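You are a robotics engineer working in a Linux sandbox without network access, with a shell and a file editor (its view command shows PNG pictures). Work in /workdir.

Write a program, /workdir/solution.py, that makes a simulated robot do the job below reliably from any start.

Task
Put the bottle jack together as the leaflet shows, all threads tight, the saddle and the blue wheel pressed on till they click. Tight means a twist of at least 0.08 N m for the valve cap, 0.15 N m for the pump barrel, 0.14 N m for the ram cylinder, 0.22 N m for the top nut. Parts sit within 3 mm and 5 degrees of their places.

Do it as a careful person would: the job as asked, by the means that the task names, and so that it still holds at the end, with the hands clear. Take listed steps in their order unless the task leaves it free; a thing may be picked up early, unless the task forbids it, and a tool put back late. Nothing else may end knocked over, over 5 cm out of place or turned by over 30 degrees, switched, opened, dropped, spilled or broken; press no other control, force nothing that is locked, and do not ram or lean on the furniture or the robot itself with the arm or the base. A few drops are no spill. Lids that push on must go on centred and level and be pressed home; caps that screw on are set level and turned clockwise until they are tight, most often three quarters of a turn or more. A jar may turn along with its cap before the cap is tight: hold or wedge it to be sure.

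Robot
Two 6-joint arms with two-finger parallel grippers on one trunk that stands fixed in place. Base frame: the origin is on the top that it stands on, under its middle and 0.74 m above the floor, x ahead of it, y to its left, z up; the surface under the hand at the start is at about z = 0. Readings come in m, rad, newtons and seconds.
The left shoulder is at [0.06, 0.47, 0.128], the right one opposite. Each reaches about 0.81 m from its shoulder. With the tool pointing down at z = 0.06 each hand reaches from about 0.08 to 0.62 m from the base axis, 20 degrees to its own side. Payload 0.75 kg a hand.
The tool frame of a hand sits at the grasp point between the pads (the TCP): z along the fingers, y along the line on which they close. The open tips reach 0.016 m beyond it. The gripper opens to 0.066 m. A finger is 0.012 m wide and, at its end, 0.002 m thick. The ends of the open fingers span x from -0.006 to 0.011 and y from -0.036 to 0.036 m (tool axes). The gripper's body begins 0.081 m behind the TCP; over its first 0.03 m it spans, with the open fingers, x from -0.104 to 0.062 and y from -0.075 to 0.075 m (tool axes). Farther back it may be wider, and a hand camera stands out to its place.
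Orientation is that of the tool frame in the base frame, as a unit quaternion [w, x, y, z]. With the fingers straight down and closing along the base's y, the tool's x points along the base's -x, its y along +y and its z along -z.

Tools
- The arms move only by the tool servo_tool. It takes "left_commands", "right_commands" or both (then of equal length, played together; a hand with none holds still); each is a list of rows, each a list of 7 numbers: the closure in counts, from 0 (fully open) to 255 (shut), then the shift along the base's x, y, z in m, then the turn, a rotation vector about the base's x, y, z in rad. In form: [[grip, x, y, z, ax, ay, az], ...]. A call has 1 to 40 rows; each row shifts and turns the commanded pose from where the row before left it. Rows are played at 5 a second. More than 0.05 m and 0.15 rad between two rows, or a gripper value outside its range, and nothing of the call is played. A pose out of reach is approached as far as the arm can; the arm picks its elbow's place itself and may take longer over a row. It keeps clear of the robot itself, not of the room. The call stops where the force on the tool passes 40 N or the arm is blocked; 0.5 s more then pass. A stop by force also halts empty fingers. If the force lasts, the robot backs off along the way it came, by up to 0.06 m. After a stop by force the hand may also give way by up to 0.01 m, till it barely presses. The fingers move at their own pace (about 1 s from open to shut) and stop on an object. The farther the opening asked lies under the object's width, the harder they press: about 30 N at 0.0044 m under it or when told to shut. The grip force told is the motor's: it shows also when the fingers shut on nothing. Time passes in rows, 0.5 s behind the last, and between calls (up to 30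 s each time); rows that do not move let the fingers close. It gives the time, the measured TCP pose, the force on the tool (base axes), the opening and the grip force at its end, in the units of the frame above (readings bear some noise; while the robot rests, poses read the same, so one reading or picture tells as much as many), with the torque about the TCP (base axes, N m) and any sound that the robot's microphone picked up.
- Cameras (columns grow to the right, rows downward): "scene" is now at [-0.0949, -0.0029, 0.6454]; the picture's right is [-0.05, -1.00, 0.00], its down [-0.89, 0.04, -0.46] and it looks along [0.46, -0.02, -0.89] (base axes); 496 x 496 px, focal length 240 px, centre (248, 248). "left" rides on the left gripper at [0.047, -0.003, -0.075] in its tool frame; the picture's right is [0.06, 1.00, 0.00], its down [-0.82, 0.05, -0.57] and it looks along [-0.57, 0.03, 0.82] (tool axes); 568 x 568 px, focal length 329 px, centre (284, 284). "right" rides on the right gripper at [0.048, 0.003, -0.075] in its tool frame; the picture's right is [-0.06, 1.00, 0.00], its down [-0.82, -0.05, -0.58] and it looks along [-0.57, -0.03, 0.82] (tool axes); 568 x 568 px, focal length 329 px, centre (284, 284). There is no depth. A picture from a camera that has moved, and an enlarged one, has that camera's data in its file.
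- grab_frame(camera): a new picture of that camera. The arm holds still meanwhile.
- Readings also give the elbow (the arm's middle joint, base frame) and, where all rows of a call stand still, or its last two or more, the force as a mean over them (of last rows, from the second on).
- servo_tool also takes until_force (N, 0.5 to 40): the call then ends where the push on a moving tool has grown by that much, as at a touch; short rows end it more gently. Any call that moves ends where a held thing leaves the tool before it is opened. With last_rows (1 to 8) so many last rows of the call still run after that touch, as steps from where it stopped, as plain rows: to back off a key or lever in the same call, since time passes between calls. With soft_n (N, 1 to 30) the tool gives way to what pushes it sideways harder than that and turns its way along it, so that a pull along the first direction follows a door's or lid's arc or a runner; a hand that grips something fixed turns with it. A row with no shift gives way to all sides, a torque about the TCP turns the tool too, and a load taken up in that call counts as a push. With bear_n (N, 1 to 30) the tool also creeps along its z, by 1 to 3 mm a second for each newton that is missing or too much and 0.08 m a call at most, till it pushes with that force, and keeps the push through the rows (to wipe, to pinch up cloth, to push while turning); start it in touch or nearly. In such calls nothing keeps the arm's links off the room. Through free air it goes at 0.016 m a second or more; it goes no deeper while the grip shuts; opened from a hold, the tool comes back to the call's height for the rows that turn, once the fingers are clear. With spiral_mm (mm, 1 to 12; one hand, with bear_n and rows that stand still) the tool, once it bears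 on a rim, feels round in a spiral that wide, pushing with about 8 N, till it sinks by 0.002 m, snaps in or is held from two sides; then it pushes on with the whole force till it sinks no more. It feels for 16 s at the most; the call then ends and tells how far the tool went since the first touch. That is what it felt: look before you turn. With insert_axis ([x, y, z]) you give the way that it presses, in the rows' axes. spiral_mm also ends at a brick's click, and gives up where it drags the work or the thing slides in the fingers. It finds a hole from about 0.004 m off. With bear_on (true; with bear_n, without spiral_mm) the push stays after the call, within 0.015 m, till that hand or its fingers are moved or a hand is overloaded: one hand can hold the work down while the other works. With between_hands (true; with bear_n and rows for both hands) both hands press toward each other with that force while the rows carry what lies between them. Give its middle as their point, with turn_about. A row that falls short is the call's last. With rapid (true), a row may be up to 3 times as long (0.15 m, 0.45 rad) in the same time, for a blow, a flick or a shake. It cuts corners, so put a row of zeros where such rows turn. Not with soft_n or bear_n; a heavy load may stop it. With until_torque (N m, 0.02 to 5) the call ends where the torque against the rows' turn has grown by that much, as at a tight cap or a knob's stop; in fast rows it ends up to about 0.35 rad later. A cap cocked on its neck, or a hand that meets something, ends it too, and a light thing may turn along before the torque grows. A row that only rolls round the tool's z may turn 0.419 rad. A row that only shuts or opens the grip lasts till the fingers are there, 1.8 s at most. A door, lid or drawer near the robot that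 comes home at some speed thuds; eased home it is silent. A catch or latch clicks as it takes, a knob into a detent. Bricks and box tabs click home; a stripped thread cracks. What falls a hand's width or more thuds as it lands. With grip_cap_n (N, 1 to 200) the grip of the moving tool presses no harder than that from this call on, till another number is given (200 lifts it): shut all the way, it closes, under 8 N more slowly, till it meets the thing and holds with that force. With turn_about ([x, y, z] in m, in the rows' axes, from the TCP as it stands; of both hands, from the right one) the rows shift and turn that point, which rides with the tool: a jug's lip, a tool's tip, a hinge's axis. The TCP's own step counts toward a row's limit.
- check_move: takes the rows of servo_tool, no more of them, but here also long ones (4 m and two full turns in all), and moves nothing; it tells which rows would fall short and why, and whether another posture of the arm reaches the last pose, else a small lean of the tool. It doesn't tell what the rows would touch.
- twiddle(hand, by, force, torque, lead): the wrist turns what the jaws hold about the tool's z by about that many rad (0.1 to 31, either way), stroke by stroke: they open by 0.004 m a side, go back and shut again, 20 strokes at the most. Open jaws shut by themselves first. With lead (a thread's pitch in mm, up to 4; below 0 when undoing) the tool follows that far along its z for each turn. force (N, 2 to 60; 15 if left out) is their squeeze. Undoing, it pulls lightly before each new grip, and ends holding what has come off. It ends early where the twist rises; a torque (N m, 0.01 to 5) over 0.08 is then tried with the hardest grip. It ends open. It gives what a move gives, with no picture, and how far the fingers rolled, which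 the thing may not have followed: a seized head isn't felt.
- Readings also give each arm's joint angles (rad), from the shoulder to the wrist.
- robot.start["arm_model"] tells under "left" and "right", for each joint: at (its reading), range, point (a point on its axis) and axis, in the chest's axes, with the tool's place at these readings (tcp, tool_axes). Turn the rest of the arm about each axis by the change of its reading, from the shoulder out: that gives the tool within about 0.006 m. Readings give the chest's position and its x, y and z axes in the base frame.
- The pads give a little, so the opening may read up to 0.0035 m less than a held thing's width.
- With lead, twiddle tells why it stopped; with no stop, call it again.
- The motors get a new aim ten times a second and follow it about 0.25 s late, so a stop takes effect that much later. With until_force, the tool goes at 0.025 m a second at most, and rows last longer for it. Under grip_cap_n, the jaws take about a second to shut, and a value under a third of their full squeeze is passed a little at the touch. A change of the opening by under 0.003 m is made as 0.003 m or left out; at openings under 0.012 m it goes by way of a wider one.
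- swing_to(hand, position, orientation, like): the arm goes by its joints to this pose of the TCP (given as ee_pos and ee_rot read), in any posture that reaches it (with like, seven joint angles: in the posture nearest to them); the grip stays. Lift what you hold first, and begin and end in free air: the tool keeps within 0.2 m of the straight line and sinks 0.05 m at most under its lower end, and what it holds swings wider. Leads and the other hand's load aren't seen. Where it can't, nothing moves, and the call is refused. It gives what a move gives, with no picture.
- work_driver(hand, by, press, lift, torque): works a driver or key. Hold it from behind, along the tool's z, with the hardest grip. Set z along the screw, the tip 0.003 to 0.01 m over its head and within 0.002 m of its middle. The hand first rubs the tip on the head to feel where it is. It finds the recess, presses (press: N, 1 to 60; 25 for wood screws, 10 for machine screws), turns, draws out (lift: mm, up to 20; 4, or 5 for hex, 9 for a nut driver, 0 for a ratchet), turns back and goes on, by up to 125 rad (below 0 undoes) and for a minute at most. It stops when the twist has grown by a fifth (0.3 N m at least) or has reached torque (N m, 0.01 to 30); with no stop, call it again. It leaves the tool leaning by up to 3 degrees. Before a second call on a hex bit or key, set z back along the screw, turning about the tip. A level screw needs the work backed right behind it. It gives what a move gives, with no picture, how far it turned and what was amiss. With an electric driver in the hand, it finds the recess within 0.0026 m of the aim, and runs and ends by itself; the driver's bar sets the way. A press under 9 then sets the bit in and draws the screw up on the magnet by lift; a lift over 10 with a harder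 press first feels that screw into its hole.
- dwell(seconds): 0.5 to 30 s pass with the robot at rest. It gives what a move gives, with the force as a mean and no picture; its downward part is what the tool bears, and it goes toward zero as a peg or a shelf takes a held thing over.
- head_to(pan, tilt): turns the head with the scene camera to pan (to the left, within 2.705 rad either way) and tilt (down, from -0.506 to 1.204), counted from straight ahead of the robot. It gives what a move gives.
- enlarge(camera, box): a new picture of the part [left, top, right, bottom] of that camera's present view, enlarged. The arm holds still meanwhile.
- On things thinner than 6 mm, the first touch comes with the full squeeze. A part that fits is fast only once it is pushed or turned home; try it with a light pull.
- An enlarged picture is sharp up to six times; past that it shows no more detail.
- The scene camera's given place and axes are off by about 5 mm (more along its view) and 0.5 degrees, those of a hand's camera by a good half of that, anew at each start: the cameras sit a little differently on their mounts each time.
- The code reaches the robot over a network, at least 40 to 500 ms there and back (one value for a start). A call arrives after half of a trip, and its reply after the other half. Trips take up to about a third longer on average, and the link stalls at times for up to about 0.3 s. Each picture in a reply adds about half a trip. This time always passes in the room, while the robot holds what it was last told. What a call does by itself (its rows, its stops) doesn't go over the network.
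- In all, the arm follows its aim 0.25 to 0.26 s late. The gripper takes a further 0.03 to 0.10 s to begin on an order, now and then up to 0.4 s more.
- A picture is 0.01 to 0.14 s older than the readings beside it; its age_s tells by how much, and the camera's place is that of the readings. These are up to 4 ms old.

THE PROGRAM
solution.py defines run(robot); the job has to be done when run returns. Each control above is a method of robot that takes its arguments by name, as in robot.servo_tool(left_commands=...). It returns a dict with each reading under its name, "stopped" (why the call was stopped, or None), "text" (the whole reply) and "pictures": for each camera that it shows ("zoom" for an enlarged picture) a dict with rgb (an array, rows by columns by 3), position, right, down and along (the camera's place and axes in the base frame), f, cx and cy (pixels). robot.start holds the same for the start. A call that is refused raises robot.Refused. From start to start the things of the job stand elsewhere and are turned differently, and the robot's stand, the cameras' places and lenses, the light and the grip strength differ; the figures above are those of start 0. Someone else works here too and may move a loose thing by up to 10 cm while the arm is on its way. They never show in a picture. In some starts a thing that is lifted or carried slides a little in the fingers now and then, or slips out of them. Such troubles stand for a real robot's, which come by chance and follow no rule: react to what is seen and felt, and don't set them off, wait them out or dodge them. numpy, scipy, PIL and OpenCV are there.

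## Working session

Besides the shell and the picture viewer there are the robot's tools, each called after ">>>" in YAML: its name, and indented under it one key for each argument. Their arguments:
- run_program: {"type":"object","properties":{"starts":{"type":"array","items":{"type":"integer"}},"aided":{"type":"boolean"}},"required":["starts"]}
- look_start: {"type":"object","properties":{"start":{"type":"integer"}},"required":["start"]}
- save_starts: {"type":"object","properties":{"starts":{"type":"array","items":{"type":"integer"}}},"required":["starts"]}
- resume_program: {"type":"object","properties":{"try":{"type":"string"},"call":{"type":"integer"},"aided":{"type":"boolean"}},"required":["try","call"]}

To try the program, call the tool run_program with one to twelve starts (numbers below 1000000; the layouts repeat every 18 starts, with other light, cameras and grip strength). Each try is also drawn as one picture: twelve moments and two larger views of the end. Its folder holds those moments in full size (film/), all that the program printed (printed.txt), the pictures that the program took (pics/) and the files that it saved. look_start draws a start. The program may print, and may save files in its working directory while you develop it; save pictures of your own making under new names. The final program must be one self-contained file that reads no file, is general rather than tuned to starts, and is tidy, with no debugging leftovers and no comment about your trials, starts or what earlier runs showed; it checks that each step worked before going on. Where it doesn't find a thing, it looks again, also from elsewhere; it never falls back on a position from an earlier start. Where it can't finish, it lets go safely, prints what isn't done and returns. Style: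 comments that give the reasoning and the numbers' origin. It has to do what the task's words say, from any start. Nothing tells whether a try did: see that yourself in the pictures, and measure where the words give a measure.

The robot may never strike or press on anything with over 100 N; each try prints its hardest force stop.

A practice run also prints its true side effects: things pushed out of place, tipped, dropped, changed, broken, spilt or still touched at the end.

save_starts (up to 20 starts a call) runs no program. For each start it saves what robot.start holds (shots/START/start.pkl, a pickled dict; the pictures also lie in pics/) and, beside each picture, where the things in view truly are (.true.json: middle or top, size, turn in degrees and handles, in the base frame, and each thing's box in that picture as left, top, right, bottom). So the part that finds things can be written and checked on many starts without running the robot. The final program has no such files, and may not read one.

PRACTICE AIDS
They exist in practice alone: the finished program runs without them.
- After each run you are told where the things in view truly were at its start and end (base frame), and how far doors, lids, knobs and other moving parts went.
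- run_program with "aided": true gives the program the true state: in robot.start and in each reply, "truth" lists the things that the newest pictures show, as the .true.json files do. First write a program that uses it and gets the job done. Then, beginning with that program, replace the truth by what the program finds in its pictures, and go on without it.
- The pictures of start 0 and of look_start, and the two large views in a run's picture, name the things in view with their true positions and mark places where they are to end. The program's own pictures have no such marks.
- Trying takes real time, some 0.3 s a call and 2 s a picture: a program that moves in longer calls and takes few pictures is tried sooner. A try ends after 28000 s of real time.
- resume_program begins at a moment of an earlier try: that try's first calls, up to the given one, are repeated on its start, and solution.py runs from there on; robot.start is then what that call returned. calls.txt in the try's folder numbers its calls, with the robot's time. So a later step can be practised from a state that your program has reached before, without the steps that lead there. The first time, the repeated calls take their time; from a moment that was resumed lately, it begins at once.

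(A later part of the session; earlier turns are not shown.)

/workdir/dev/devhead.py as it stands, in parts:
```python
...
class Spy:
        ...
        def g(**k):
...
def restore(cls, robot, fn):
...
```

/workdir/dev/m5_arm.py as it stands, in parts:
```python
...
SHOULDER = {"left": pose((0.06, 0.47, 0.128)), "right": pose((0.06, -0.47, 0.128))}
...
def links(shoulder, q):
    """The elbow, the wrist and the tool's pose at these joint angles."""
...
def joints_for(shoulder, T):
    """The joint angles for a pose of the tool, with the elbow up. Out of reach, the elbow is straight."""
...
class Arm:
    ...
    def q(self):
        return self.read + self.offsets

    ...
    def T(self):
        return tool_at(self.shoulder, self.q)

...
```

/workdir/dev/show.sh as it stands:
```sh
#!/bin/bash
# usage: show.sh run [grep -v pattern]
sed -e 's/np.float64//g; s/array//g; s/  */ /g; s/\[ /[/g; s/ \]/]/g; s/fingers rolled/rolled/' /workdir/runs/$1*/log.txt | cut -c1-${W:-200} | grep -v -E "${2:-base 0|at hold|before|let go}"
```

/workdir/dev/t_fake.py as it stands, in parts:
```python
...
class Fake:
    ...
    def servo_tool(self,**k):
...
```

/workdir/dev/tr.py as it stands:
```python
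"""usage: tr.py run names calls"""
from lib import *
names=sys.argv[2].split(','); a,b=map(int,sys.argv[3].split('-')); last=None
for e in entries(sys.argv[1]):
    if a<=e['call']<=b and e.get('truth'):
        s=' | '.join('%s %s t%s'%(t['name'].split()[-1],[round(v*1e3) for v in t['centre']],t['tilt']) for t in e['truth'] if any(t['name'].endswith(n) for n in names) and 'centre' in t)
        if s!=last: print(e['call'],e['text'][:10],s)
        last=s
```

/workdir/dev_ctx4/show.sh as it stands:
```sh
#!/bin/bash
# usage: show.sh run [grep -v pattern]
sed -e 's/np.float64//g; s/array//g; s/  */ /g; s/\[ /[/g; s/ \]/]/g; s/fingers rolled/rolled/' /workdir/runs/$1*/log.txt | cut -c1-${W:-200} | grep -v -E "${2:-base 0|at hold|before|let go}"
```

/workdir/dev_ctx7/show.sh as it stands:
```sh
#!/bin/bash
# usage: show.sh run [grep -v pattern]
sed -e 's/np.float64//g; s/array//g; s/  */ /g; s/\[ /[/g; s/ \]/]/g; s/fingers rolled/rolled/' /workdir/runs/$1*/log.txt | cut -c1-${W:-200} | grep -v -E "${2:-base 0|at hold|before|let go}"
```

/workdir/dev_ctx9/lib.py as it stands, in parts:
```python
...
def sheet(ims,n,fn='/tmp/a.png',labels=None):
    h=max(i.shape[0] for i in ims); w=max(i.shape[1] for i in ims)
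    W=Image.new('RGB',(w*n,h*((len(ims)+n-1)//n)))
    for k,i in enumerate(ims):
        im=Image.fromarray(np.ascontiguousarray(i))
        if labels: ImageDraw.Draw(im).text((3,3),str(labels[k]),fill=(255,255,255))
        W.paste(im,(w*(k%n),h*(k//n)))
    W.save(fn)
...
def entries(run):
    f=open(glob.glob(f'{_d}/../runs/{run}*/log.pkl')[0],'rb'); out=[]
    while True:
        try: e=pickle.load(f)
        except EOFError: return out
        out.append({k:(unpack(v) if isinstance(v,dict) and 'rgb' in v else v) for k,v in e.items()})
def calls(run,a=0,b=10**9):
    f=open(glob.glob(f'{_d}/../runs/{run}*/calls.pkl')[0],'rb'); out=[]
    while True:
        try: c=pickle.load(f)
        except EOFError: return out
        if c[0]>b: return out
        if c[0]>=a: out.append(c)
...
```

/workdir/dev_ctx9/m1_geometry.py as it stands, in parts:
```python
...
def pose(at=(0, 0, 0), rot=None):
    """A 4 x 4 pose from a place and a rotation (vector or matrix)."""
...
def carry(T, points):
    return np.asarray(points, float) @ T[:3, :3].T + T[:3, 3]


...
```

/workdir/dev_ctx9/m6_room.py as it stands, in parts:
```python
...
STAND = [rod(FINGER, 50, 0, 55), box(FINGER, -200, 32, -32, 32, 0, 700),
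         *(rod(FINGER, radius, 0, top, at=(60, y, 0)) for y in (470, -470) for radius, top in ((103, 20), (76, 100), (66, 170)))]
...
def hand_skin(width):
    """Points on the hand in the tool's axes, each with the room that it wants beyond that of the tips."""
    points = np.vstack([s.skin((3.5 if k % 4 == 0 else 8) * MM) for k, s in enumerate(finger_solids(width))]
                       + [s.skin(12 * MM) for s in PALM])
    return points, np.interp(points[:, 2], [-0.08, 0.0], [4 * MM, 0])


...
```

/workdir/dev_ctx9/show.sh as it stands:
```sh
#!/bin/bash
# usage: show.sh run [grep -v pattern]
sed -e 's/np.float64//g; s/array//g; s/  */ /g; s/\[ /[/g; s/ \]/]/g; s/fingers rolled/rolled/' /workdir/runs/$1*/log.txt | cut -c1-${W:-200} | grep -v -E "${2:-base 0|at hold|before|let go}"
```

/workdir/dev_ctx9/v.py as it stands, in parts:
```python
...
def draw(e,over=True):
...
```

View /tmp/a.png

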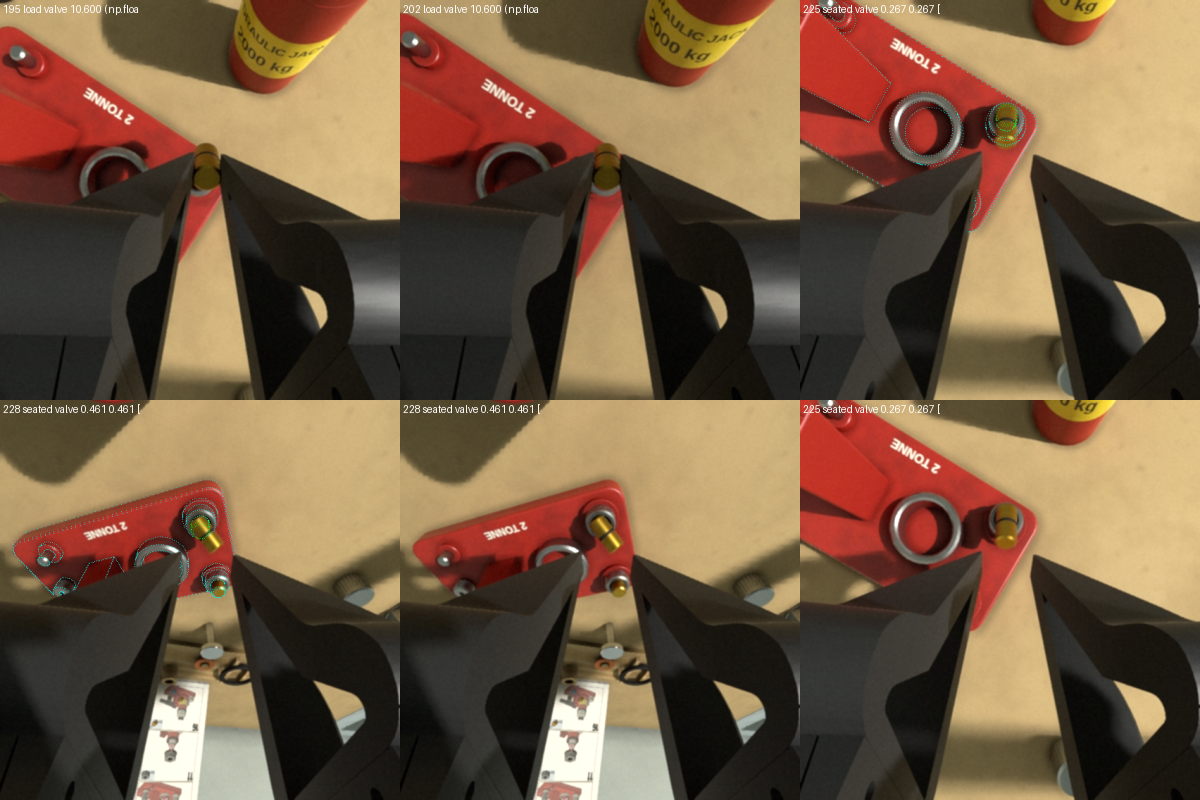

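```bash
cd /workdir/dev; export OMP_NUM_THREADS=1; W=200 ./show.sh 044_start79 "before|view |cost |drag |unsuited|stroke|saved trouble|stock" | awk '/saved 15 /{p=1} /no way/{p=0} p' | cut -c1-165 | head -75; python3 tr.py 044_start79 "lever,pin,plunger,base" 1640-1750
```

```text
[1630] saved 15 wall 3626 cpu 207 clock 2445
[1630] plan lever 0.402 left tilts [0, 0] to [222.3 79.47 93.] cam [-1. -0.] hold (52, -1.5707963267948966, 0)
[1634] other way 0.735
[1634] refind lever 0.903 [-0.01 -1.72 0.] -0.353
[1643] at hold [0.29 -0.87 -0.63 1.49 -3.82 -1.53]
[1644] gripped 15.600 [0.64 -0.98 -0.52 3.22 -1.55 -1.49]
[1647] travel left True 1 38
[1650] load lever 15.600 ((0.71), ([0.45, 1.15, 0.09, 0. , -0.14, -0.29])) ((0.71), ([0.74, 1.17, 0.33, 0.09, -0.67, -0.35]))
[1650] base 0.656 [-0.65 -0.11 -0.91 0.04 0.01 0.07]
[1651] advance left 45.8 side [2.09 -0.63 0.] tilt [-0.53 -0.17 0.14] F [1.6 -3.8 0.2] w 15.6 
[1652] advance left 42.6 side [1.14 -0.3 0.] tilt [-0.21 -0.21 0.15] F [0.3 -2.2 0.7] w 15.6 
[1653] advance left 39.0 side [0.95 0.22 0.] tilt [-0.2 -0.21 0.16] F [0.7 -2.8 0.2] w 15.6 
[1654] advance left 36.7 side [0.89 0.32 0.] tilt [-0.37 -0.19 0.16] F [0.5 -0.3 0.] w 15.6 
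[1655] advance left 36.2 side [0.15 0.19 0.] tilt [-0.14 -0.3 -0.16] F [-0.6 2. -0.3] w 15.6 
[1656] advance left 31.7 side [0.32 0.22 0.] tilt [0.17 0.24 -0.15] F [-0.5 4.9 -2.3] w 15.6 
[1657] advance left 29.9 side [0.35 -0.21 0.] tilt [-0.01 0.09 -0.15] F [2.4 -5.6 0.2] w 15.6 
[1659] load lever 15.600 ((0.72), ([0.27, 0.04, -0.11, -0.01, -0.17, -0.01])) ((0.73), ([0.28, 0.03, 0.12, -0.08, -0.48, -0.]))
[1659] base 0.696 [-0.29 -0.21 -0.41 -0.1 -0.08 0.14]
[1660] advance left 23.6 side [0.97 -1.69 0.] tilt [-0.17 -0.14 0.01] F [0.1 2. -0.7] w 15.6 
[1661] advance left 20.7 side [0.9 -2.01 0.] tilt [-0.35 -0.28 0.01] F [1.3 -3.6 0.4] w 15.6 
[1662] advance left 18.4 side [0.6 -1.05 0.] tilt [-0.25 -0.05 0.02] F [1.7 -3.3 1.6] w 15.6 
[1663] trim left 18.4 side [0.51 -0.95 0.] tilt [-0.25 -0.05 0.02] F [1.5 -3.9 1.3] w 15.6 
[1664] trim left 18.4 side [0.62 -0.98 0.] tilt [-0.08 -0.07 0.18] F [1.2 -3.8 1.2] w 15.6 
[1665] trim left 18.4 side [0.03 -0.61 0.] tilt [-0.09 -0.07 -0.14] F [1.2 -2.1 0.7] w 15.6 
[1666] trim left 18.4 side [-0.07 -0.61 0.] tilt [-0.09 -0.07 -0.14] F [0.7 -2.6 -0.3] w 15.6 
[1667] advance left 15.7 side [-0.28 -0.82 0.] tilt [-0.03 -0.32 -0.22] F [1.1 -2.1 4.1] w 15.6 
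[1668] advance left 15.8 side [-0.34 -0.54 0.] tilt [-0.01 -0.16 0.03] F [-0.9 0.9 3.9] w 15.6 
[1669] advance left 15.8 side [-0.38 -0.54 0.] tilt [0.15 -0.18 0.03] F [-0.1 0.6 3.8] w 15.6 
[1670] bear left 15.6 side [-0.48 -0.54 0.] tilt [0.15 -0.18 0.03] F [-0.73 0.52 4.29] w 15.6 
[1671] spiral left 1.0 side [-0.17 -1.65 0.] tilt [-0.23 -0.79 0.23] F [-0.18 -0.7 5.91] w 15.6 the left tool went since the first touch: [0.0, -0.0008, -0.0139] | s
[1672] bear left -0.9 side [0.16 -4.63 0.] tilt [-0.72 -1.47 0.33] F [0.48 -2.3 3.64] w 15.6 
[1673] bear left -0.9 side [0.06 -4.43 0.] tilt [-0.72 -1.47 0.33] F [0.92 -3.31 5.24] w 15.6 
[1675] advance left 8.7 side [0.76 -0.16 0.88] tilt [-0.5 -1.01 0.49] F [0.7 -3.3 -0.7] w 15.6 
[1676] advance left 8.6 side [0.48 -0.1 1.25] tilt [-0.29 -0.54 0.32] F [1.8 -9.1 2.7] w 15.6 
[1677] home left 8.6 side [0.48 -0.1 1.25] tilt [-0.29 -0.54 0.32] F [1.88 -8.52 0.54] w 15.6 
[1678] home left 8.6 side [0.36 -0.08 1.16] tilt [-0.22 -0.63 0.32] F [1.63 -8.66 0.14] w 15.6 
[1679] let go [210.31 32.44 101.32] [-0.46 -0.15 0.11]
[1684] base 0.501 [-0.09 0.11 -0.04 -0.01 -0.12 0.18]
[1684] seated lever 0.570 0.570 [0.13 -0.1 0.2] 2.056
[1684] saved 16 wall 3781 cpu 208 clock 2519
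[1684] plan pin 0.284 right tilts [0, 0] to [350. -53. 9.8] cam [0.98 0.21] hold (46, -1.5707963267948966, 0)
[1688] refind pin 0.874 [1.34 -2.84 0.] -0.411
[1692] at hold [0.19 -0.56 0.3 -0.63 1.79 0.88]
[1693] gripped 18.500 [0.08 -0.05 0.19 -1.06 3.78 -1.14]
[1699] load pin 18.500 ((0.7), ([0.32, -0.38, -0.24, -0. , 0.04, 0.03])) ((0.69), ([0.35, -0.44, -0.36, -0. , 1.09, 0.12]))
[1707] put left -0.0 side [2.03 2.25 0.] tilt [0.49 -0.82 -0.13] F [0.51 0.96 -0.84] w 18.5 
[1708] let go [351.45 -2.67 19.83] [-0.43 -1.12 0.55]
[1711] plan pin 1.098 left tilts [30, 30] to [240.91 73.55 93.] cam [0. 0.87] hold (46, -1.0471975511965976, 0)
[1715] refind pin 0.868 [-0.97 0.21 -0.] -0.294
[1727] at hold [-0.41 0.34 0.36 0.65 -0.21 -0.27]
[1728] gripped 18.500 [0.23 0.45 0.27 -0.13 2.59 2.5]
[1732] TROUBLE the pin slipped out of the fingers
[1741] refresh True []
[1744] measure base 0.560 [0.39 0.55 -0.69 0.07 0.1 -0.65]
[1744] saved placed wall 3876 cpu 219 clock 2610
1650 load lever base [233, 98, 51] t0 | plunger [219, 34, 62] t0 | lever [218, 22, 144] t2 | pin [327, -153, 10] t0
1659 load lever base [233, 98, 51] t0 | plunger [219, 34, 62] t0 | lever [216, 28, 121] t0 | pin [327, -153, 10] t0
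1684 base 0.501 base [233, 99, 51] t0 | plunger [219, 36, 62] t0 | lever [214, 21, 91] t1 | pin [327, -153, 10] t0
1699 load pin 1 base [233, 99, 51] t0 | plunger [219, 36, 62] t0 | lever [214, 21, 91] t1 | pin [358, -25, 59] t1
1715 refind pin base [233, 99, 51] t0 | plunger [219, 36, 62] t0 | lever [214, 21, 91] t1 | pin [357, -23, 10] t0
1741 stock [] base [233, 99, 51] t0 | lever [214, 21, 91] t1 | pin [423, -45, 10] t90
```

```bash
cd /workdir/dev; export OMP_NUM_THREADS=1; python3 v.py 044_start79 1659l,1684s,1684sr,1741 620; cat devhead.py | sed -n '/def save/,$p'; ls ../runs/044_start79/*.pkl
```

```text
def save(job, name):
    st = dict(calls=Spy.calls, bench={k: v for k, v in job.__dict__.items() if k not in ('robot', 'arms')},
              arms={s: {k: v for k, v in a.__dict__.items() if k != 'robot'} for s, a in job.arms.items()})
    class P(pickle.Pickler):
        def persistent_id(self, o):
            if isinstance(o, type) and o.__name__ in ('Thing', 'Lathe', 'Block', 'Seat'): return ('cls', o.__name__)
            if isinstance(o, Arm): return ('arm', o.side)
    with open('state_%s.pkl' % name, 'wb') as f: P(f).dump(st)
    log('saved', name, 'wall %.0f cpu %.0f clock %.0f' % (time.time() - Spy.t0, time.process_time(), max(a.clock for a in job.arms.values())))
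def restore(cls, robot, fn):
    job = cls.__new__(cls); job.robot = robot
    job.arms = {s: Arm.__new__(Arm) for s in SHOULDER}
    class U(pickle.Unpickler):
        def persistent_load(self, p): return globals()[p[1]] if p[0] == 'cls' else job.arms[p[1]]
    st = U(open(fn, 'rb')).load()
    job.__dict__.update(st['bench']); Spy.calls = st['calls']
    job.to_fit = list(STEPS[len(STEPS) - len(job.to_fit):])
    for s, a in job.arms.items(): a.__dict__.update(st['arms'][s]); a.robot = robot
    return job

def truth_of(job, name):
    t = job.robot.grab_frame(camera='scene').get('truth', [])
    B = [x for x in t if x['name'] == 'jack base']
    if not B: return None
    B = pose([*B[0]['centre'][:2], 0], Z * B[0]['yaw'] * DEG)
    return [((carry(inv(B), x['centre']) * 1e3).round().tolist(), x['tilt'], x['yaw']) for x in t if name in x['name']]
def state(arm, tool, out, r=None):
    tip = arm.load[1][:3, 3]; d = carry(arm.T, tip) - carry(tool, tip)
    return 'left %.1f side %s tilt %s F %s w %.1f %s' % (d @ out * 1e3, (d - out * (d @ out)) * 1e3, turn_of(inv(tool) @ arm.T) / DEG, arm.force, arm.width * 1e3,
        '' if r is None else ' | '.join(l for l in r['text'].split('\n') if not l.startswith(('chest', 'head', 'left', 'right', 'clock'))))
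def state2(arm, tool, out, r):
    d = arm.T[:3, 3] - tool[:3, 3]
    return 'left %.1f side %s rot %.0f F %s w %.1f %s' % (d @ out * 1e3, (d - out * (d @ out))[:2] * 1e3, turn_of(inv(tool) @ arm.T)[2] / DEG, arm.force, arm.width * 1e3,
        ' | '.join(l for l in r['text'].split('\n') if not l.startswith(('chest', 'head', 'left', 'right', 'clock'))))
../runs/044_start79/calls.pkl
../runs/044_start79/log.pkl
../runs/044_start79/state_0.pkl
../runs/044_start79/state_1.pkl
../runs/044_start79/state_10.pkl
../runs/044_start79/state_11.pkl
../runs/044_start79/state_12.pkl
../runs/044_start79/state_13.pkl
../runs/044_start79/state_14.pkl
../runs/044_start79/state_15.pkl
../runs/044_start79/state_16.pkl
../runs/044_start79/state_2.pkl
../runs/044_start79/state_3.pkl
../runs/044_start79/state_4.pkl
../runs/044_start79/state_5.pkl
../runs/044_start79/state_6.pkl
../runs/044_start79/state_7.pkl
../runs/044_start79/state_8.pkl
../runs/044_start79/state_9.pkl
../runs/044_start79/state_placed.pkl
../runs/044_start79/state_trouble1732.pkl
../runs/044_start79/state_trouble1744.pkl
../runs/044_start79/state_trouble1756.pkl
../runs/044_start79/state_trouble1768.pkl
../runs/044_start79/state_trouble1780.pkl
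../runs/044_start79/state_trouble1792.pkl
```

View /tmp/a.png

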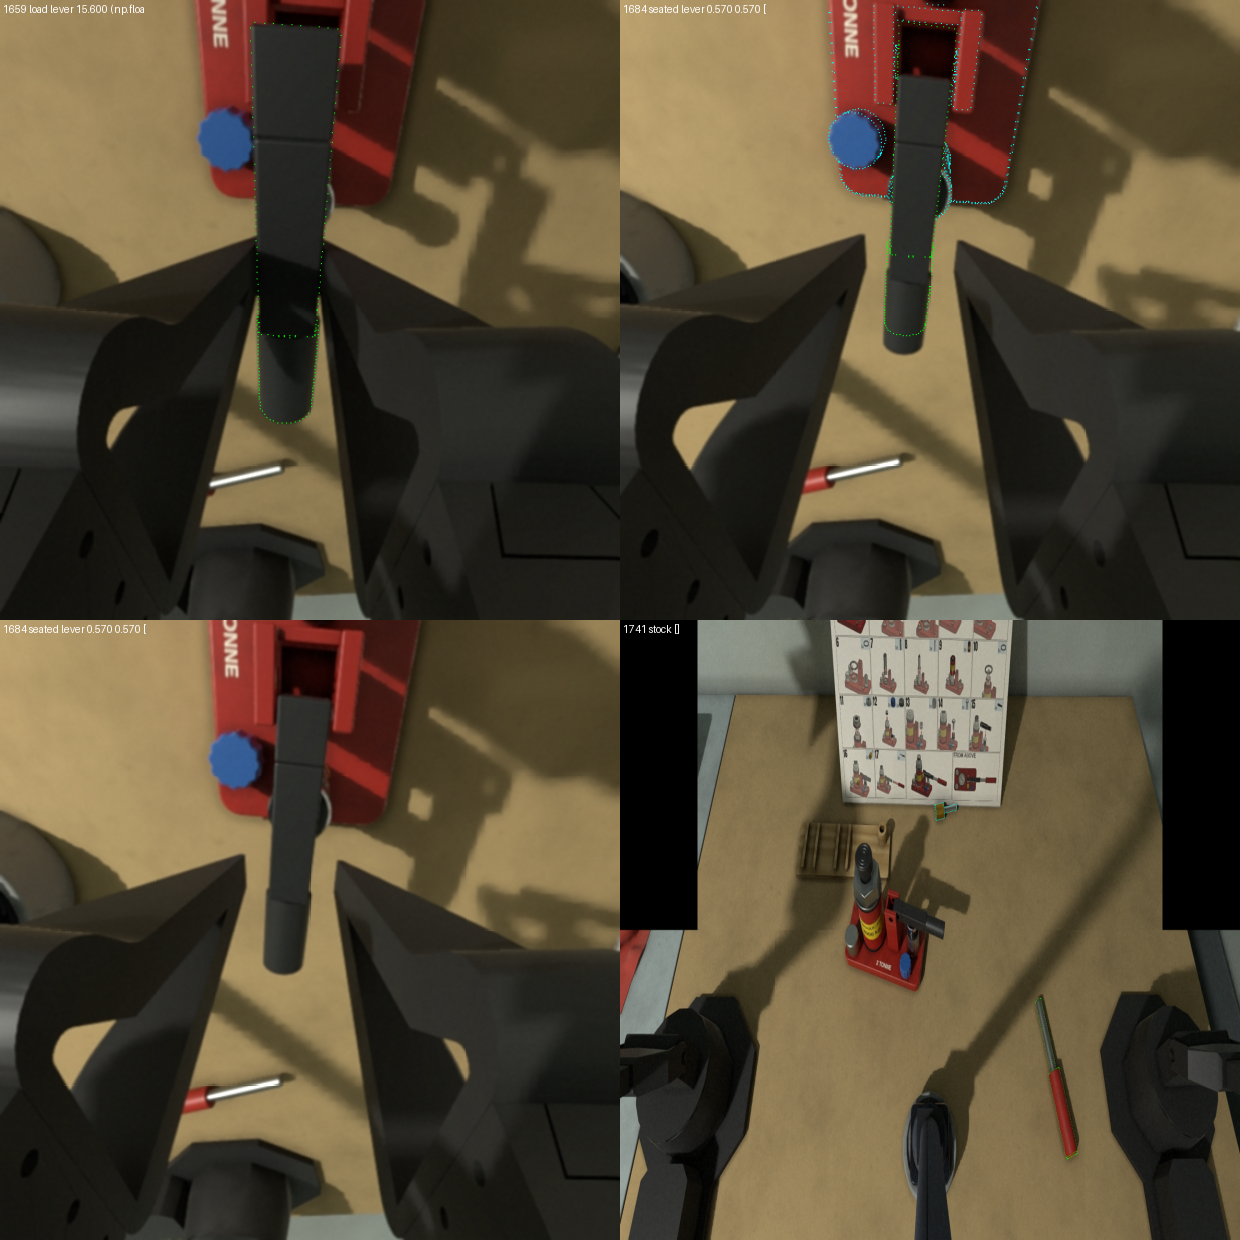

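```bash
cd /workdir/dev; for r in 042_start53 043_start54 043_start58 043_start60 043_start62 043_start63 044_start73 044_start75 044_start76 044_start87; do echo "== $r"; W=200 ./show.sh $r "before|view |cost |drag |unsuited|stroke|saved trouble|stock|base 0" | awk '/saved 15 /{p=1} /saved 16 /{p=0} p' | grep -E "bear|spiral|home" | cut -c1-75 | sed 's/tilt.*//' | tr '\n' ';'; echo; done; python3 - <<'E'
from PIL import Image
im=Image.open('/workdir/start0/pics/000_scene.png'); print(im.size)
E
ls /workdir; ls /workdir/*.png /workdir/notes* 2>/dev/null
```

```text
== 042_start53

== 043_start54
[1784] bear left -1.3 side [0.85 -1.09 0.] ;[1785] bear left -1.5 side [0.75 -0.96 0.] ;[1788] home left -0.3 side [-0.21 -0.31 0.17] ;[1789] home left -0.2 side [-0.18 -0.28 0.2] ;
== 043_start58
[1795] bear left -1.7 side [0.5 2.19 0.] ;[1796] bear left -1.6 side [0.37 1.77 0.] ;[1800] home left -0.7 side [0.92 0.14 1.43] ;[1801] home left -1.3 side [2.05 0.31 -1.1] ;
== 043_start60
[2440] bear left -0.8 side [-0.2 2.29 0.] ;[2441] bear left -1.0 side [-0.2 2.29 0.] ;[2446] home left 0.8 side [1.23 -0.04 0.44] ;[2447] home left 0.8 side [1.16 -0.04 0.44] ;
== 043_start62
[2100] bear left -1.0 side [1.63 -1.73 0.] ;[2101] bear left -1.1 side [1.63 -1.76 0.] ;[2106] home left -0.4 side [0.21 0.42 0.37] ;[2107] home left -0.4 side [0.24 0.5 0.57] ;
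== 043_start63
[1713] bear left -0.4 side [0.29 -1.51 0.] ;[1714] bear left -0.4 side [0.39 -1.51 0.] ;[1720] home left -1.2 side [0.42 0.78 -0.45] ;[1721] home left -1.4 side [0.59 1.08 -0.68] ;
== 044_start73
[1900] bear left -3.9 side [-0.5 1.85 -0.] ;[1901] bear left -3.7 side [-0.5 1.65 -0.] ;[1906] home left -0.8 side [-0.25 -0.02 0.63] ;[1907] home left -0.9 side [-0.48 -0.04 0.61] ;
== 044_start75
[2458] bear left 0.2 side [0.89 1.36 0.] ;[2459] bear left 0.2 side [0.84 1.24 0.] ;[2465] home left -1.1 side [1.06 0.01 0.78] ;[2466] home left -1.1 side [1.73 0.02 0.16] ;
== 044_start76
[1871] bear left 10.1 side [0.84 3.83 0.] ;[1872] bear left 9.2 side [1.22 3.92 0.] ;[1873] bear left 8.7 side [0.95 3.63 0.] ;[1874] spiral left -0.4 side [0.97 -5.52 0.] ;[1875] bear left -0.4 side [0.49 -6.46 0.] ;[1883] home left 4.1 side [0.47 0.02 0.3] ;[1884] home left 4.0 side [0.67 0.02 0.45] ;
== 044_start87
[1994] bear left -1.0 side [0.14 -0.4 -0.] ;[1995] bear left -1.3 side [0.24 -0.4 -0.] ;[1999] home left -1.5 side [0.65 0.05 -0.32] ;[2000] home left -1.5 side [0.65 0.05 -0.32] ;
(496, 496)
dev
dev_ctx4
dev_ctx7
dev_ctx9
pics
runs
shots
solution.py
start0
```

```bash
cd /workdir/dev; export OMP_NUM_THREADS=1; W=200 ./show.sh 044_start85 "before|view |cost |drag |unsuited|stroke|saved trouble|stock|base 0" | awk '/saved 4 /{p=1} p' | cut -c1-165 | head -22; python3 tr.py 044_start85 "barrel" 600-900;  W=200 ./show.sh 044_start86 "before|view |cost |drag |unsuited|stroke|saved trouble|stock|base 0" | awk '/saved 12 /{p=1} p' | cut -c1-165 | head -12; python3 tr.py 044_start86 "saddle" 1-1600; cat > /tmp/t.py <<'E'
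from v import *
ims=[]
for run,call,w in (('044_start85',700,'refind'),('044_start85',740,'refind'),('044_start86',1465,'refind'),('044_start86',1495,'stock')):
    e=min([e for e in entries(run) if 'pic' in e and e['text'].startswith(w)],key=lambda e:abs(e['call']-call)); print(e['call'],e['text'][:60])
    im=draw(e); ims.append(cv2.resize(im,(600,600),interpolation=cv2.INTER_AREA))
sheet(ims,2)
E
python3 - < /tmp/t.py
```

```text
[664] saved 4 wall 1572 cpu 157 clock 1096
[664] plan barrel 0.658 right tilts [30, 30] to [175. -254.5 12.6] cam [0.71 -0.5] hold (32, 2.0943951023931953, 0)
[668] other way 0.632
[668] refind barrel 0.841 [-1.32 -2.12 0.] 0.874
[675] at hold [-0.24 0.31 -0.42 -2.06 -1.47 -3.6]
[676] gripped 24.300 [-0.91 0.11 -0.39 0.04 -5.98 -5.23]
[682] load barrel 24.300 ((0.68), ([-1. , -0.41, 0.23, -0.03, 0.14, 0.04])) ((0.73), ([-1.55, -0.49, 0.75, 0. , -0.57, -0.01]))
[685] put left 0.1 side [1.74 0.3 0.] tilt [-0.1 -0.09 0.28] F [-0.05 0.25 1.52] w 24.3 
[686] let go [176.04 -279.16 19.86] [0.51 1.28 1.74]
[689] plan barrel 2.160 right tilts [30, 60] to [150. 0. 0.] cam [0.49 0.09] hold (22, -1.0471975511965976, 0)
[692] other way 0.761
[692] refind barrel 0.878 [-0.33 -1.88 0.] -0.827
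[711] at hold [1.64 -0.51 -36.52 -4.82 8.77 -8.31]
[712] gripped 0.000 [1.51 -0.85 -36.78 0.24 9.75 -9.78]
[712] TROUBLE the fingers did not close on the barrel
[713] let go [174.79 -301.46 52.87] [0.58 0.11 1.32]
[725] refresh True []
[728] saved placed wall 1693 cpu 193 clock 1204
[728] plan barrel 2.323 right tilts [30, 60] to [150. 0. 0.] cam [0.49 0.09] hold (22, -1.0471975511965976, 0)
[732] other way 0.737
[732] refind barrel 0.879 [1.94 -7.14 0.] -0.494
[751] at hold [3.46 -1.84 -42.69 -20.69 57.67 -22.64]
604 stock [] barrel [73, -65, 13] t90
682 load barre barrel [175, -270, 67] t92
692 refind bar barrel [176, -276, 13] t90
[1464] saved 12 wall 2820 cpu 131 clock 1972
[1464] plan saddle 1.071 right tilts [30, 30] to [270.68 115.76 154.5] cam [0.87 -0.] hold (10.5, -0.5235987755982988, 0)
[1468] refind saddle 0.886 [-2.99 -0.22 0.] 5.810
[1476] at hold [0.01 -0.09 -0.51 1.04 3.92 0.07]
[1477] gripped 0.000 [-0.07 -0.07 -0.47 1.04 3.94 0.07]
[1477] TROUBLE the fingers did not close on the saddle
[1478] let go [332.56 -252.44 20.63] [-0.27 0.14 0.67]
[1490] refresh True []
[1493] saved placed wall 2857 cpu 136 clock 2008
[1493] TROUBLE there is no way to bring the saddle to its place
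[1502] refresh True []
[1505] saved placed wall 2892 cpu 150 clock 2032
11 stock [] 
1490 stock [] saddle [319, -303, 8] t0
692 refind barrel 0.878 [-0.33 -1.88  0.  ] -0.827
732 refind barrel 0.879 [ 1.94 -7.14  0.  ] -0.494
1468 refind saddle 0.886 [-2.99 -0.22  0.  ] 5.810
1490 stock []
```

View /tmp/a.png

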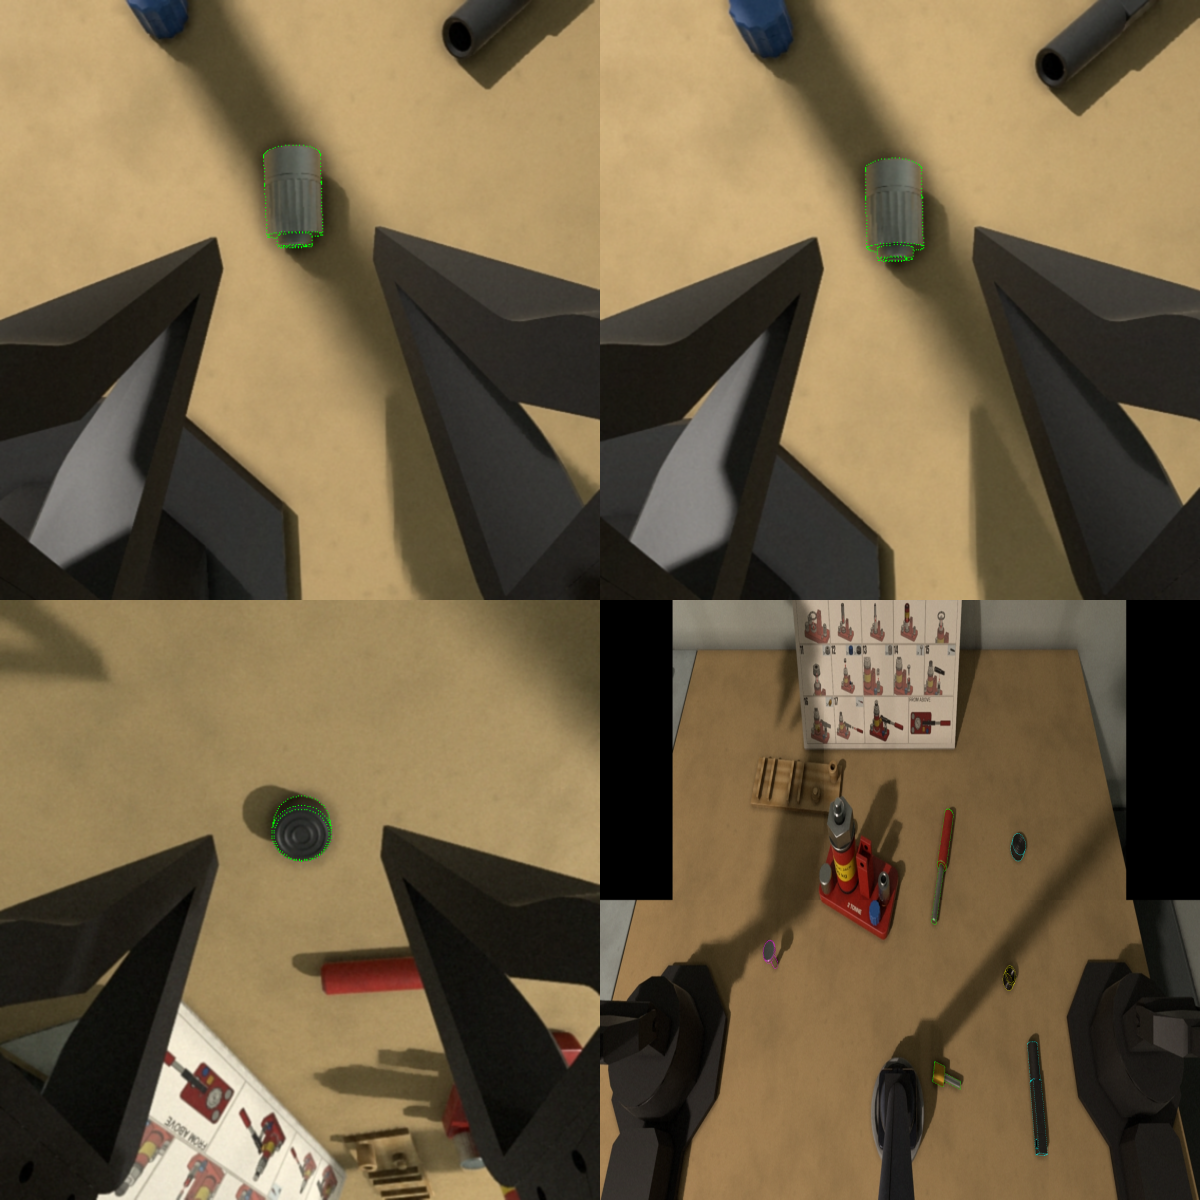

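```bash
cd /workdir/dev; export OMP_NUM_THREADS=1; cat > /tmp/t.py <<'E'
from lib import *
for c in calls('044_start85',693,702):
    r=c[3]; print(c[0],c[1],np.round(r.get('right_ee_pos'),3),np.round(r.get('right_joint angles'),2),r.get('right_force'),r.get('stopped'),[l[:200] for l in r['text'].split('\n') if not l.startswith(('chest','head','left','right','clock'))])
j=restore(Job,None,'../runs/044_start86/state_trouble1493.pkl')
print([(t.kind,t.T[2,2].round(2),round(t.score,2)) for t in j.loose])
E
python3 - < /tmp/t.py; for d in ../runs/04[1-4]_*; do grep -H "TROUBLE.*slipped" $d/log.txt | sed 's/.*runs.//; s/_start/ /; s/.log.txt//; s/TROUBLE the//; s/slipped.*//' | tr '\n' ';'; done; echo; ls -d ../runs/04[1-4]_* | wc -l
```

```text
041 46:[355]  barrel ;042 46:[895]  cylinder ;042 46:[925]  cylinder ;042 53:[463]  barrel ;043 54:[1842]  pin ;043 60:[2576]  handle ;044 73:[533]  barrel ;044 73:[1296]  ram ;044 77:[130]  valve ;044 79:[1732]  pin ;044 80:[834]  cylinder ;044 88:[894]  cylinder ;044 88:[1308]  tank ;
28Traceback (most recent call last):
  File "<stdin>", line 3, in <module>
KeyError: 'text'
```

```bash
cd /workdir/dev; export OMP_NUM_THREADS=1; cat > /tmp/t.py <<'E'
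from lib import *
for c in calls('044_start85',693,702):
    r=c[3]; print(c[0],c[1],np.round(r.get('right_ee_pos'),3),np.round(r.get('right_joint angles'),2),r.get('right_force'),r.get('stopped'),[ (k,str(v)[:260]) for k,v in r.items() if not k.startswith(('chest','head','left','right','clock','stopped','truth'))])
j=restore(Job,None,'../runs/044_start86/state_trouble1493.pkl')
print([(t.kind,t.T[2,2].round(2),round(t.score,2)) for t in j.loose])
E
python3 - < /tmp/t.py; sed -n '/class Spy/,/def save/p' devhead.py
```

```text
693 servo_tool [ 0.18 -0.3   0.06] [ 0.5  -0.54  0.    2.78  0.76  0.75  1.55] [0.2, 0.1, 2.9] None []
694 servo_tool [ 0.18 -0.3   0.06] [ 0.5  -0.54  0.    2.78  0.76  0.75  1.55] [0.5, 0.0, 2.8] None []
695 servo_tool [ 0.18 -0.3   0.06] [ 0.5  -0.54  0.    2.78  0.76  0.75  1.56] [0.1, -1.1, 2.0] None []
696 servo_tool [ 0.18 -0.3   0.06] [ 0.5  -0.54  0.    2.78  0.76  0.75  1.56] [0.5, -0.6, 2.2] None []
697 servo_tool [ 0.18 -0.3   0.06] [ 0.5  -0.54  0.    2.78  0.76  0.75  1.56] [1.1, -0.7, 1.3] None []
698 servo_tool [ 0.18 -0.3   0.06] [ 0.5  -0.54  0.    2.78  0.76  0.75  1.56] [0.7, -1.3, 2.4] None []
699 servo_tool [ 0.18 -0.3   0.06] [ 0.5  -0.54  0.    2.78  0.76  0.75  1.56] [-0.1, -1.3, 1.3] None []
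700 servo_tool [ 0.18 -0.3   0.06] [ 0.5  -0.54  0.    2.78  0.76  0.75  1.56] [0.0, 0.5, 2.3] None []
701 servo_tool [ 0.18 -0.3   0.06] [ 0.5  -0.54  0.    2.78  0.76  0.75  1.56] [0.9, -0.6, 2.1] None []
702 servo_tool [ 0.18 -0.3   0.06] [ 0.5  -0.54  0.    2.78  0.76  0.75  1.56] [-0.1, -0.5, 0.1] None []
[('handle', np.float64(0.0), np.float64(0.96)), ('lever', np.float64(0.0), np.float64(0.91)), ('plunger', np.float64(1.0), np.float64(0.86)), ('spring', np.float64(1.0), np.float64(0.84)), ('pin', np.float64(0.0), np.float64(0.83)), ('saddle', np.float64(-1.0), np.float32(0.91))]
class Spy:
    calls = 0
    t0 = time.time()
    truth = []
    def __init__(self, robot):
        self._r = robot; self.start = robot.start; self.Refused = robot.Refused
    def __getattr__(self, name):
        f = getattr(self._r, name)
        def g(**k):
            Spy.calls += 1
            if Spy.calls > 3600 or time.time() - Spy.t0 > 10000: raise SystemExit('dev guard')
            r = f(**k)
            if r.get('truth'): Spy.truth = r['truth']
            with open('calls.pkl', 'ab') as o: pickle.dump((Spy.calls, name, k, {n: v for n, v in r.items() if n not in ('pictures', 'truth', 'text')}), o)
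            with open('replies.txt', 'a') as o:
                o.write('[%d] %s %s\n' % (Spy.calls, name, {n: (len(v) if 'commands' in n else v) for n, v in k.items()}))
                if name not in ('grab_frame', 'enlarge'):
                    side = k.get('hand') or ('left' if 'left_commands' in k else 'right')
                    o.write('    ' + ' | '.join(l for l in r['text'].split('\n') if not l.startswith(('chest', 'head', 'left_' if side == 'right' else 'right_', side + '_j', side + '_el', side + '_ee_rot', side + ' joints'))) + '\n')
            return r
        return g
def save(job, name):
```

```bash
cd /workdir/dev; grep -A1 -E "^\[(693|694|700)\]" ../runs/044_start85/replies.txt | cut -c1-700; echo; grep -h -o -i -E "\| [a-z ]*(short|clear of|reach|itself)[^|]*" ../runs/04[2-4]_*/replies.txt | sed 's/[-0-9.]\+/#/g' | sort | uniq -c | sort -rn | head -12 | cut -c1-330
```

```text
[693] servo_tool {'right_commands': 6}
    clock: 1167.9 | right_ee_pos: [0.1784, -0.2989, 0.0621] | right_force: [0.2, 0.1, 2.9] | right_moment: [-0.07, 0.09, 0.1] | right_width: 0.0433 | right_grasp_force: 0.0 | right hand out of reach, approached as far as the arm can: row 5 (row 5: the arm would meet the robot's body; short by 0.008 m and 0.0 rad)
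[694] servo_tool {'right_commands': 1}
    clock: 1168.8 | right_ee_pos: [0.1783, -0.299, 0.0619] | right_force: [0.5, 0.0, 2.8] | right_moment: [-0.07, 0.08, 0.12] | right_width: 0.0433 | right_grasp_force: 0.0 | right hand out of reach, approached as far as the arm can: row 1 (row 1: the arm would meet the robot's body; short by 0.013 m and 0.017 rad)
--
[700] servo_tool {'right_commands': 3}
    clock: 1173.7 | right_ee_pos: [0.1781, -0.299, 0.061] | right_force: [0.0, 0.5, 2.3] | right_moment: [0.04, 0.09, 0.05] | right_width: 0.0433 | right_grasp_force: 0.0 | right hand out of reach, approached as far as the arm can: row 1 (row 1: the arm would meet the robot's body; short by 0.012 m and 0.0 rad)

    114 | right hand out of reach, approached as far as the arm can: row # (row #: the arm would meet the robot's body; short by # m and # rad)
     19 | left hand out of reach, approached as far as the arm can: row # (row #: the arm would meet the robot's body; short by # m and # rad)
      1 | right hand out of reach, approached as far as the arm can: row # (row #: the arm can't take that pose from this posture; short by # m and # rad)
```

```bash
cd /workdir/dev; export OMP_NUM_THREADS=1; cat > /tmp/t.py <<'E'
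from lib import *
import re
def gaps(side,r):
    w,*x=r[side+'_ee_rot']; T=pose(r[side+'_ee_pos'],Rotation.from_quat([*x,w]).as_matrix()); q=joints_for(SHOULDER[side],T)
    e,wr,T=links(SHOULDER[side],q); P=carry(T,hand_skin(40)[0]); sh=SHOULDER[side][:3,3]
    def seg(P,a,b):
        t=np.clip((P-a)@(b-a)/((b-a)@(b-a)),0,1); return np.linalg.norm(P-a-np.outer(t,b-a),axis=1).min()
    ped=STAND[2:5] if side=='left' else STAND[5:8]
    return np.array([min(s.gaps(P).min() for s in ped),min(s.gaps(P).min() for s in STAND[:2]),seg(P,sh,e),seg(P,sh*[1,1,0],sh),np.linalg.norm((wr-sh)[:2]),min(s.gaps(np.linspace(e,wr,8)).min() for s in STAND[:2])])*1e3,q,T
allg=[]
for d in sorted(glob.glob('../runs/04[1-4]_*')):
    run=os.path.basename(d); txt=open(d+'/replies.txt').read()
    ev={int(m.group(1)):m.group(2) for m in re.finditer(r"\[(\d+)\] servo_tool[^\n]*\n[^\n]*\| (left|right) hand out of reach[^\n]*robot's body",txt)}
    last=-99
    for c in calls(run):
        if c[1]!='servo_tool': continue
        side='left' if 'left_commands' in c[2] else 'right'
        if c[0] in ev:
            if c[0]-last>30: g,q,T=gaps(side,c[3]); print(run,c[0],side,g.round(),q.round(2),T[:3,3].round(2))
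            last=c[0]
        elif c[0]-last>30 and c[0]%3==0: allg.append(gaps(side,c[3])[0])
A=np.array(allg); print(len(A)); print(np.sort(A,axis=0)[[0,3,10,30,100]].round())
E
python3 - < /tmp/t.py
```

```text
044_start85 332 left [ 14. 233.  88.  88. 144. 318.] [-0.99 -0.62  2.65 -0.03  1.09 -0.64] [0.14 0.34 0.07]
044_start85 693 right [  9. 251.  86.  84. 133. 375.] [ 0.5  -0.54  2.78  0.76  0.75  1.55] [ 0.18 -0.3   0.06]
23480
[[  8.  -8.  83.  83.  69.  26.]
 [ 11.   4.  85.  85.  91.  54.]
 [ 17.   6.  90.  90. 119.  61.]
 [ 25.   7. 101. 100. 142.  65.]
 [ 58.  12. 130. 131. 175.  71.]]
```

```bash
cd /workdir; cat dev/zs.py; cd dev; grep -E "leaned|no lean|centred|pressed|seated seal|load seal|refind seal|plan seal" ../runs/044_start87/log.txt | tail -12 | sed 's/np.float64//g; s/array//g; s/  */ /g' | cut -c1-170
```

```text
"""usage: zs.py run:call,call run:call ... -> zoomed crops around the seat"""
from lib import *
from v import fitted
ims=[];lab=[]; S=int(os.environ.get('S',320)); R=float(os.environ.get('R',0.045)); OV=os.environ.get('OV')
for a in sys.argv[1:]:
    run,cs=a.split(':'); E=entries(run)
    for c in cs.split(','):
        e=[e for e in E if e['call']==int(c) and e['text'].startswith(('seated','load','refind'))][-1]; pic=e['pic']
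        T=e['Tc'] if 'Tc' in e else inv(e['mount'])@e['seen'] if 'seen' in e else inv(pic.T)@e['T']
        m=carry(T,middle(SHAPE[e['kind']])); r=R*pic.f/m[2]; k=3
        im=overlay(pic,[(SHAPE[e['kind']],T)] if OV else [],scale=k,gain=1.8)
        p=(pic.pixels(m[None])[0]+.5)*k
        M=np.array([[1,0,-p[0]+r*k],[0,1,-p[1]+r*k]])*S/(2*r*k)
        ims.append(cv2.warpAffine(im,M,(S,S))); lab.append(run[-2:]+' '+c+' '+e['text'][:22])
sheet(ims,min(len(ims),1300//S),labels=lab)
[1107] seated seal 0.560 0.639 [-0.99 -0.63 1.55] 6.109
[1469] plan seal 0.492 left tilts [0, 0] to [333.9 116.75 109. ] cam [0.71 0.71] hold (4, 0.0, 24.6)
[1472] refind seal 0.908 [7.97 5.95 0. ] 2.234
[1472] plan seal 0.383 left tilts [0, 0] to [333.9 116.75 109. ] cam [0.71 0.71] hold (4, 0.0, 24.6)
[1475] refind seal 0.938 [-0.19 0.79 0. ] 2.435
[1490] load seal 4.200 ((0.32), ([-0.48, 0.08, 0.16, -0.04, 0.02, -0.04])) ((0.81), ([-2.61, 0.65, 1.14, 0.18, -1.52, -0.05]))
[1497] load seal 4.200 ((0.81), ([-0.03, 0.03, -0.04, 0.02, 0.06, -0. ])) ((0.8), ([-0.04, 0.07, -0.02, 0.14, 0.68, 0. ]))
[1507] leaned left 10.0 side [0.92 0.03 0. ] tilt [-0.02 -0.15 -0.08] F [-0.5 0.7 1.4] w 4.2 
[1514] seated seal 0.725 0.725 [0.26 0.97 1.24] 0.140
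[1524] centred [-0.98 0.19 0. ] [0.66 0.75] [-0.98 -0.35 -0.39] 53.300 [-2. 2.02 0.03]
[1554] pressed 0.000 5.160
[1561] seated seal 0.754 0.754 [-0.23 0.14 0.48] 0.419
```

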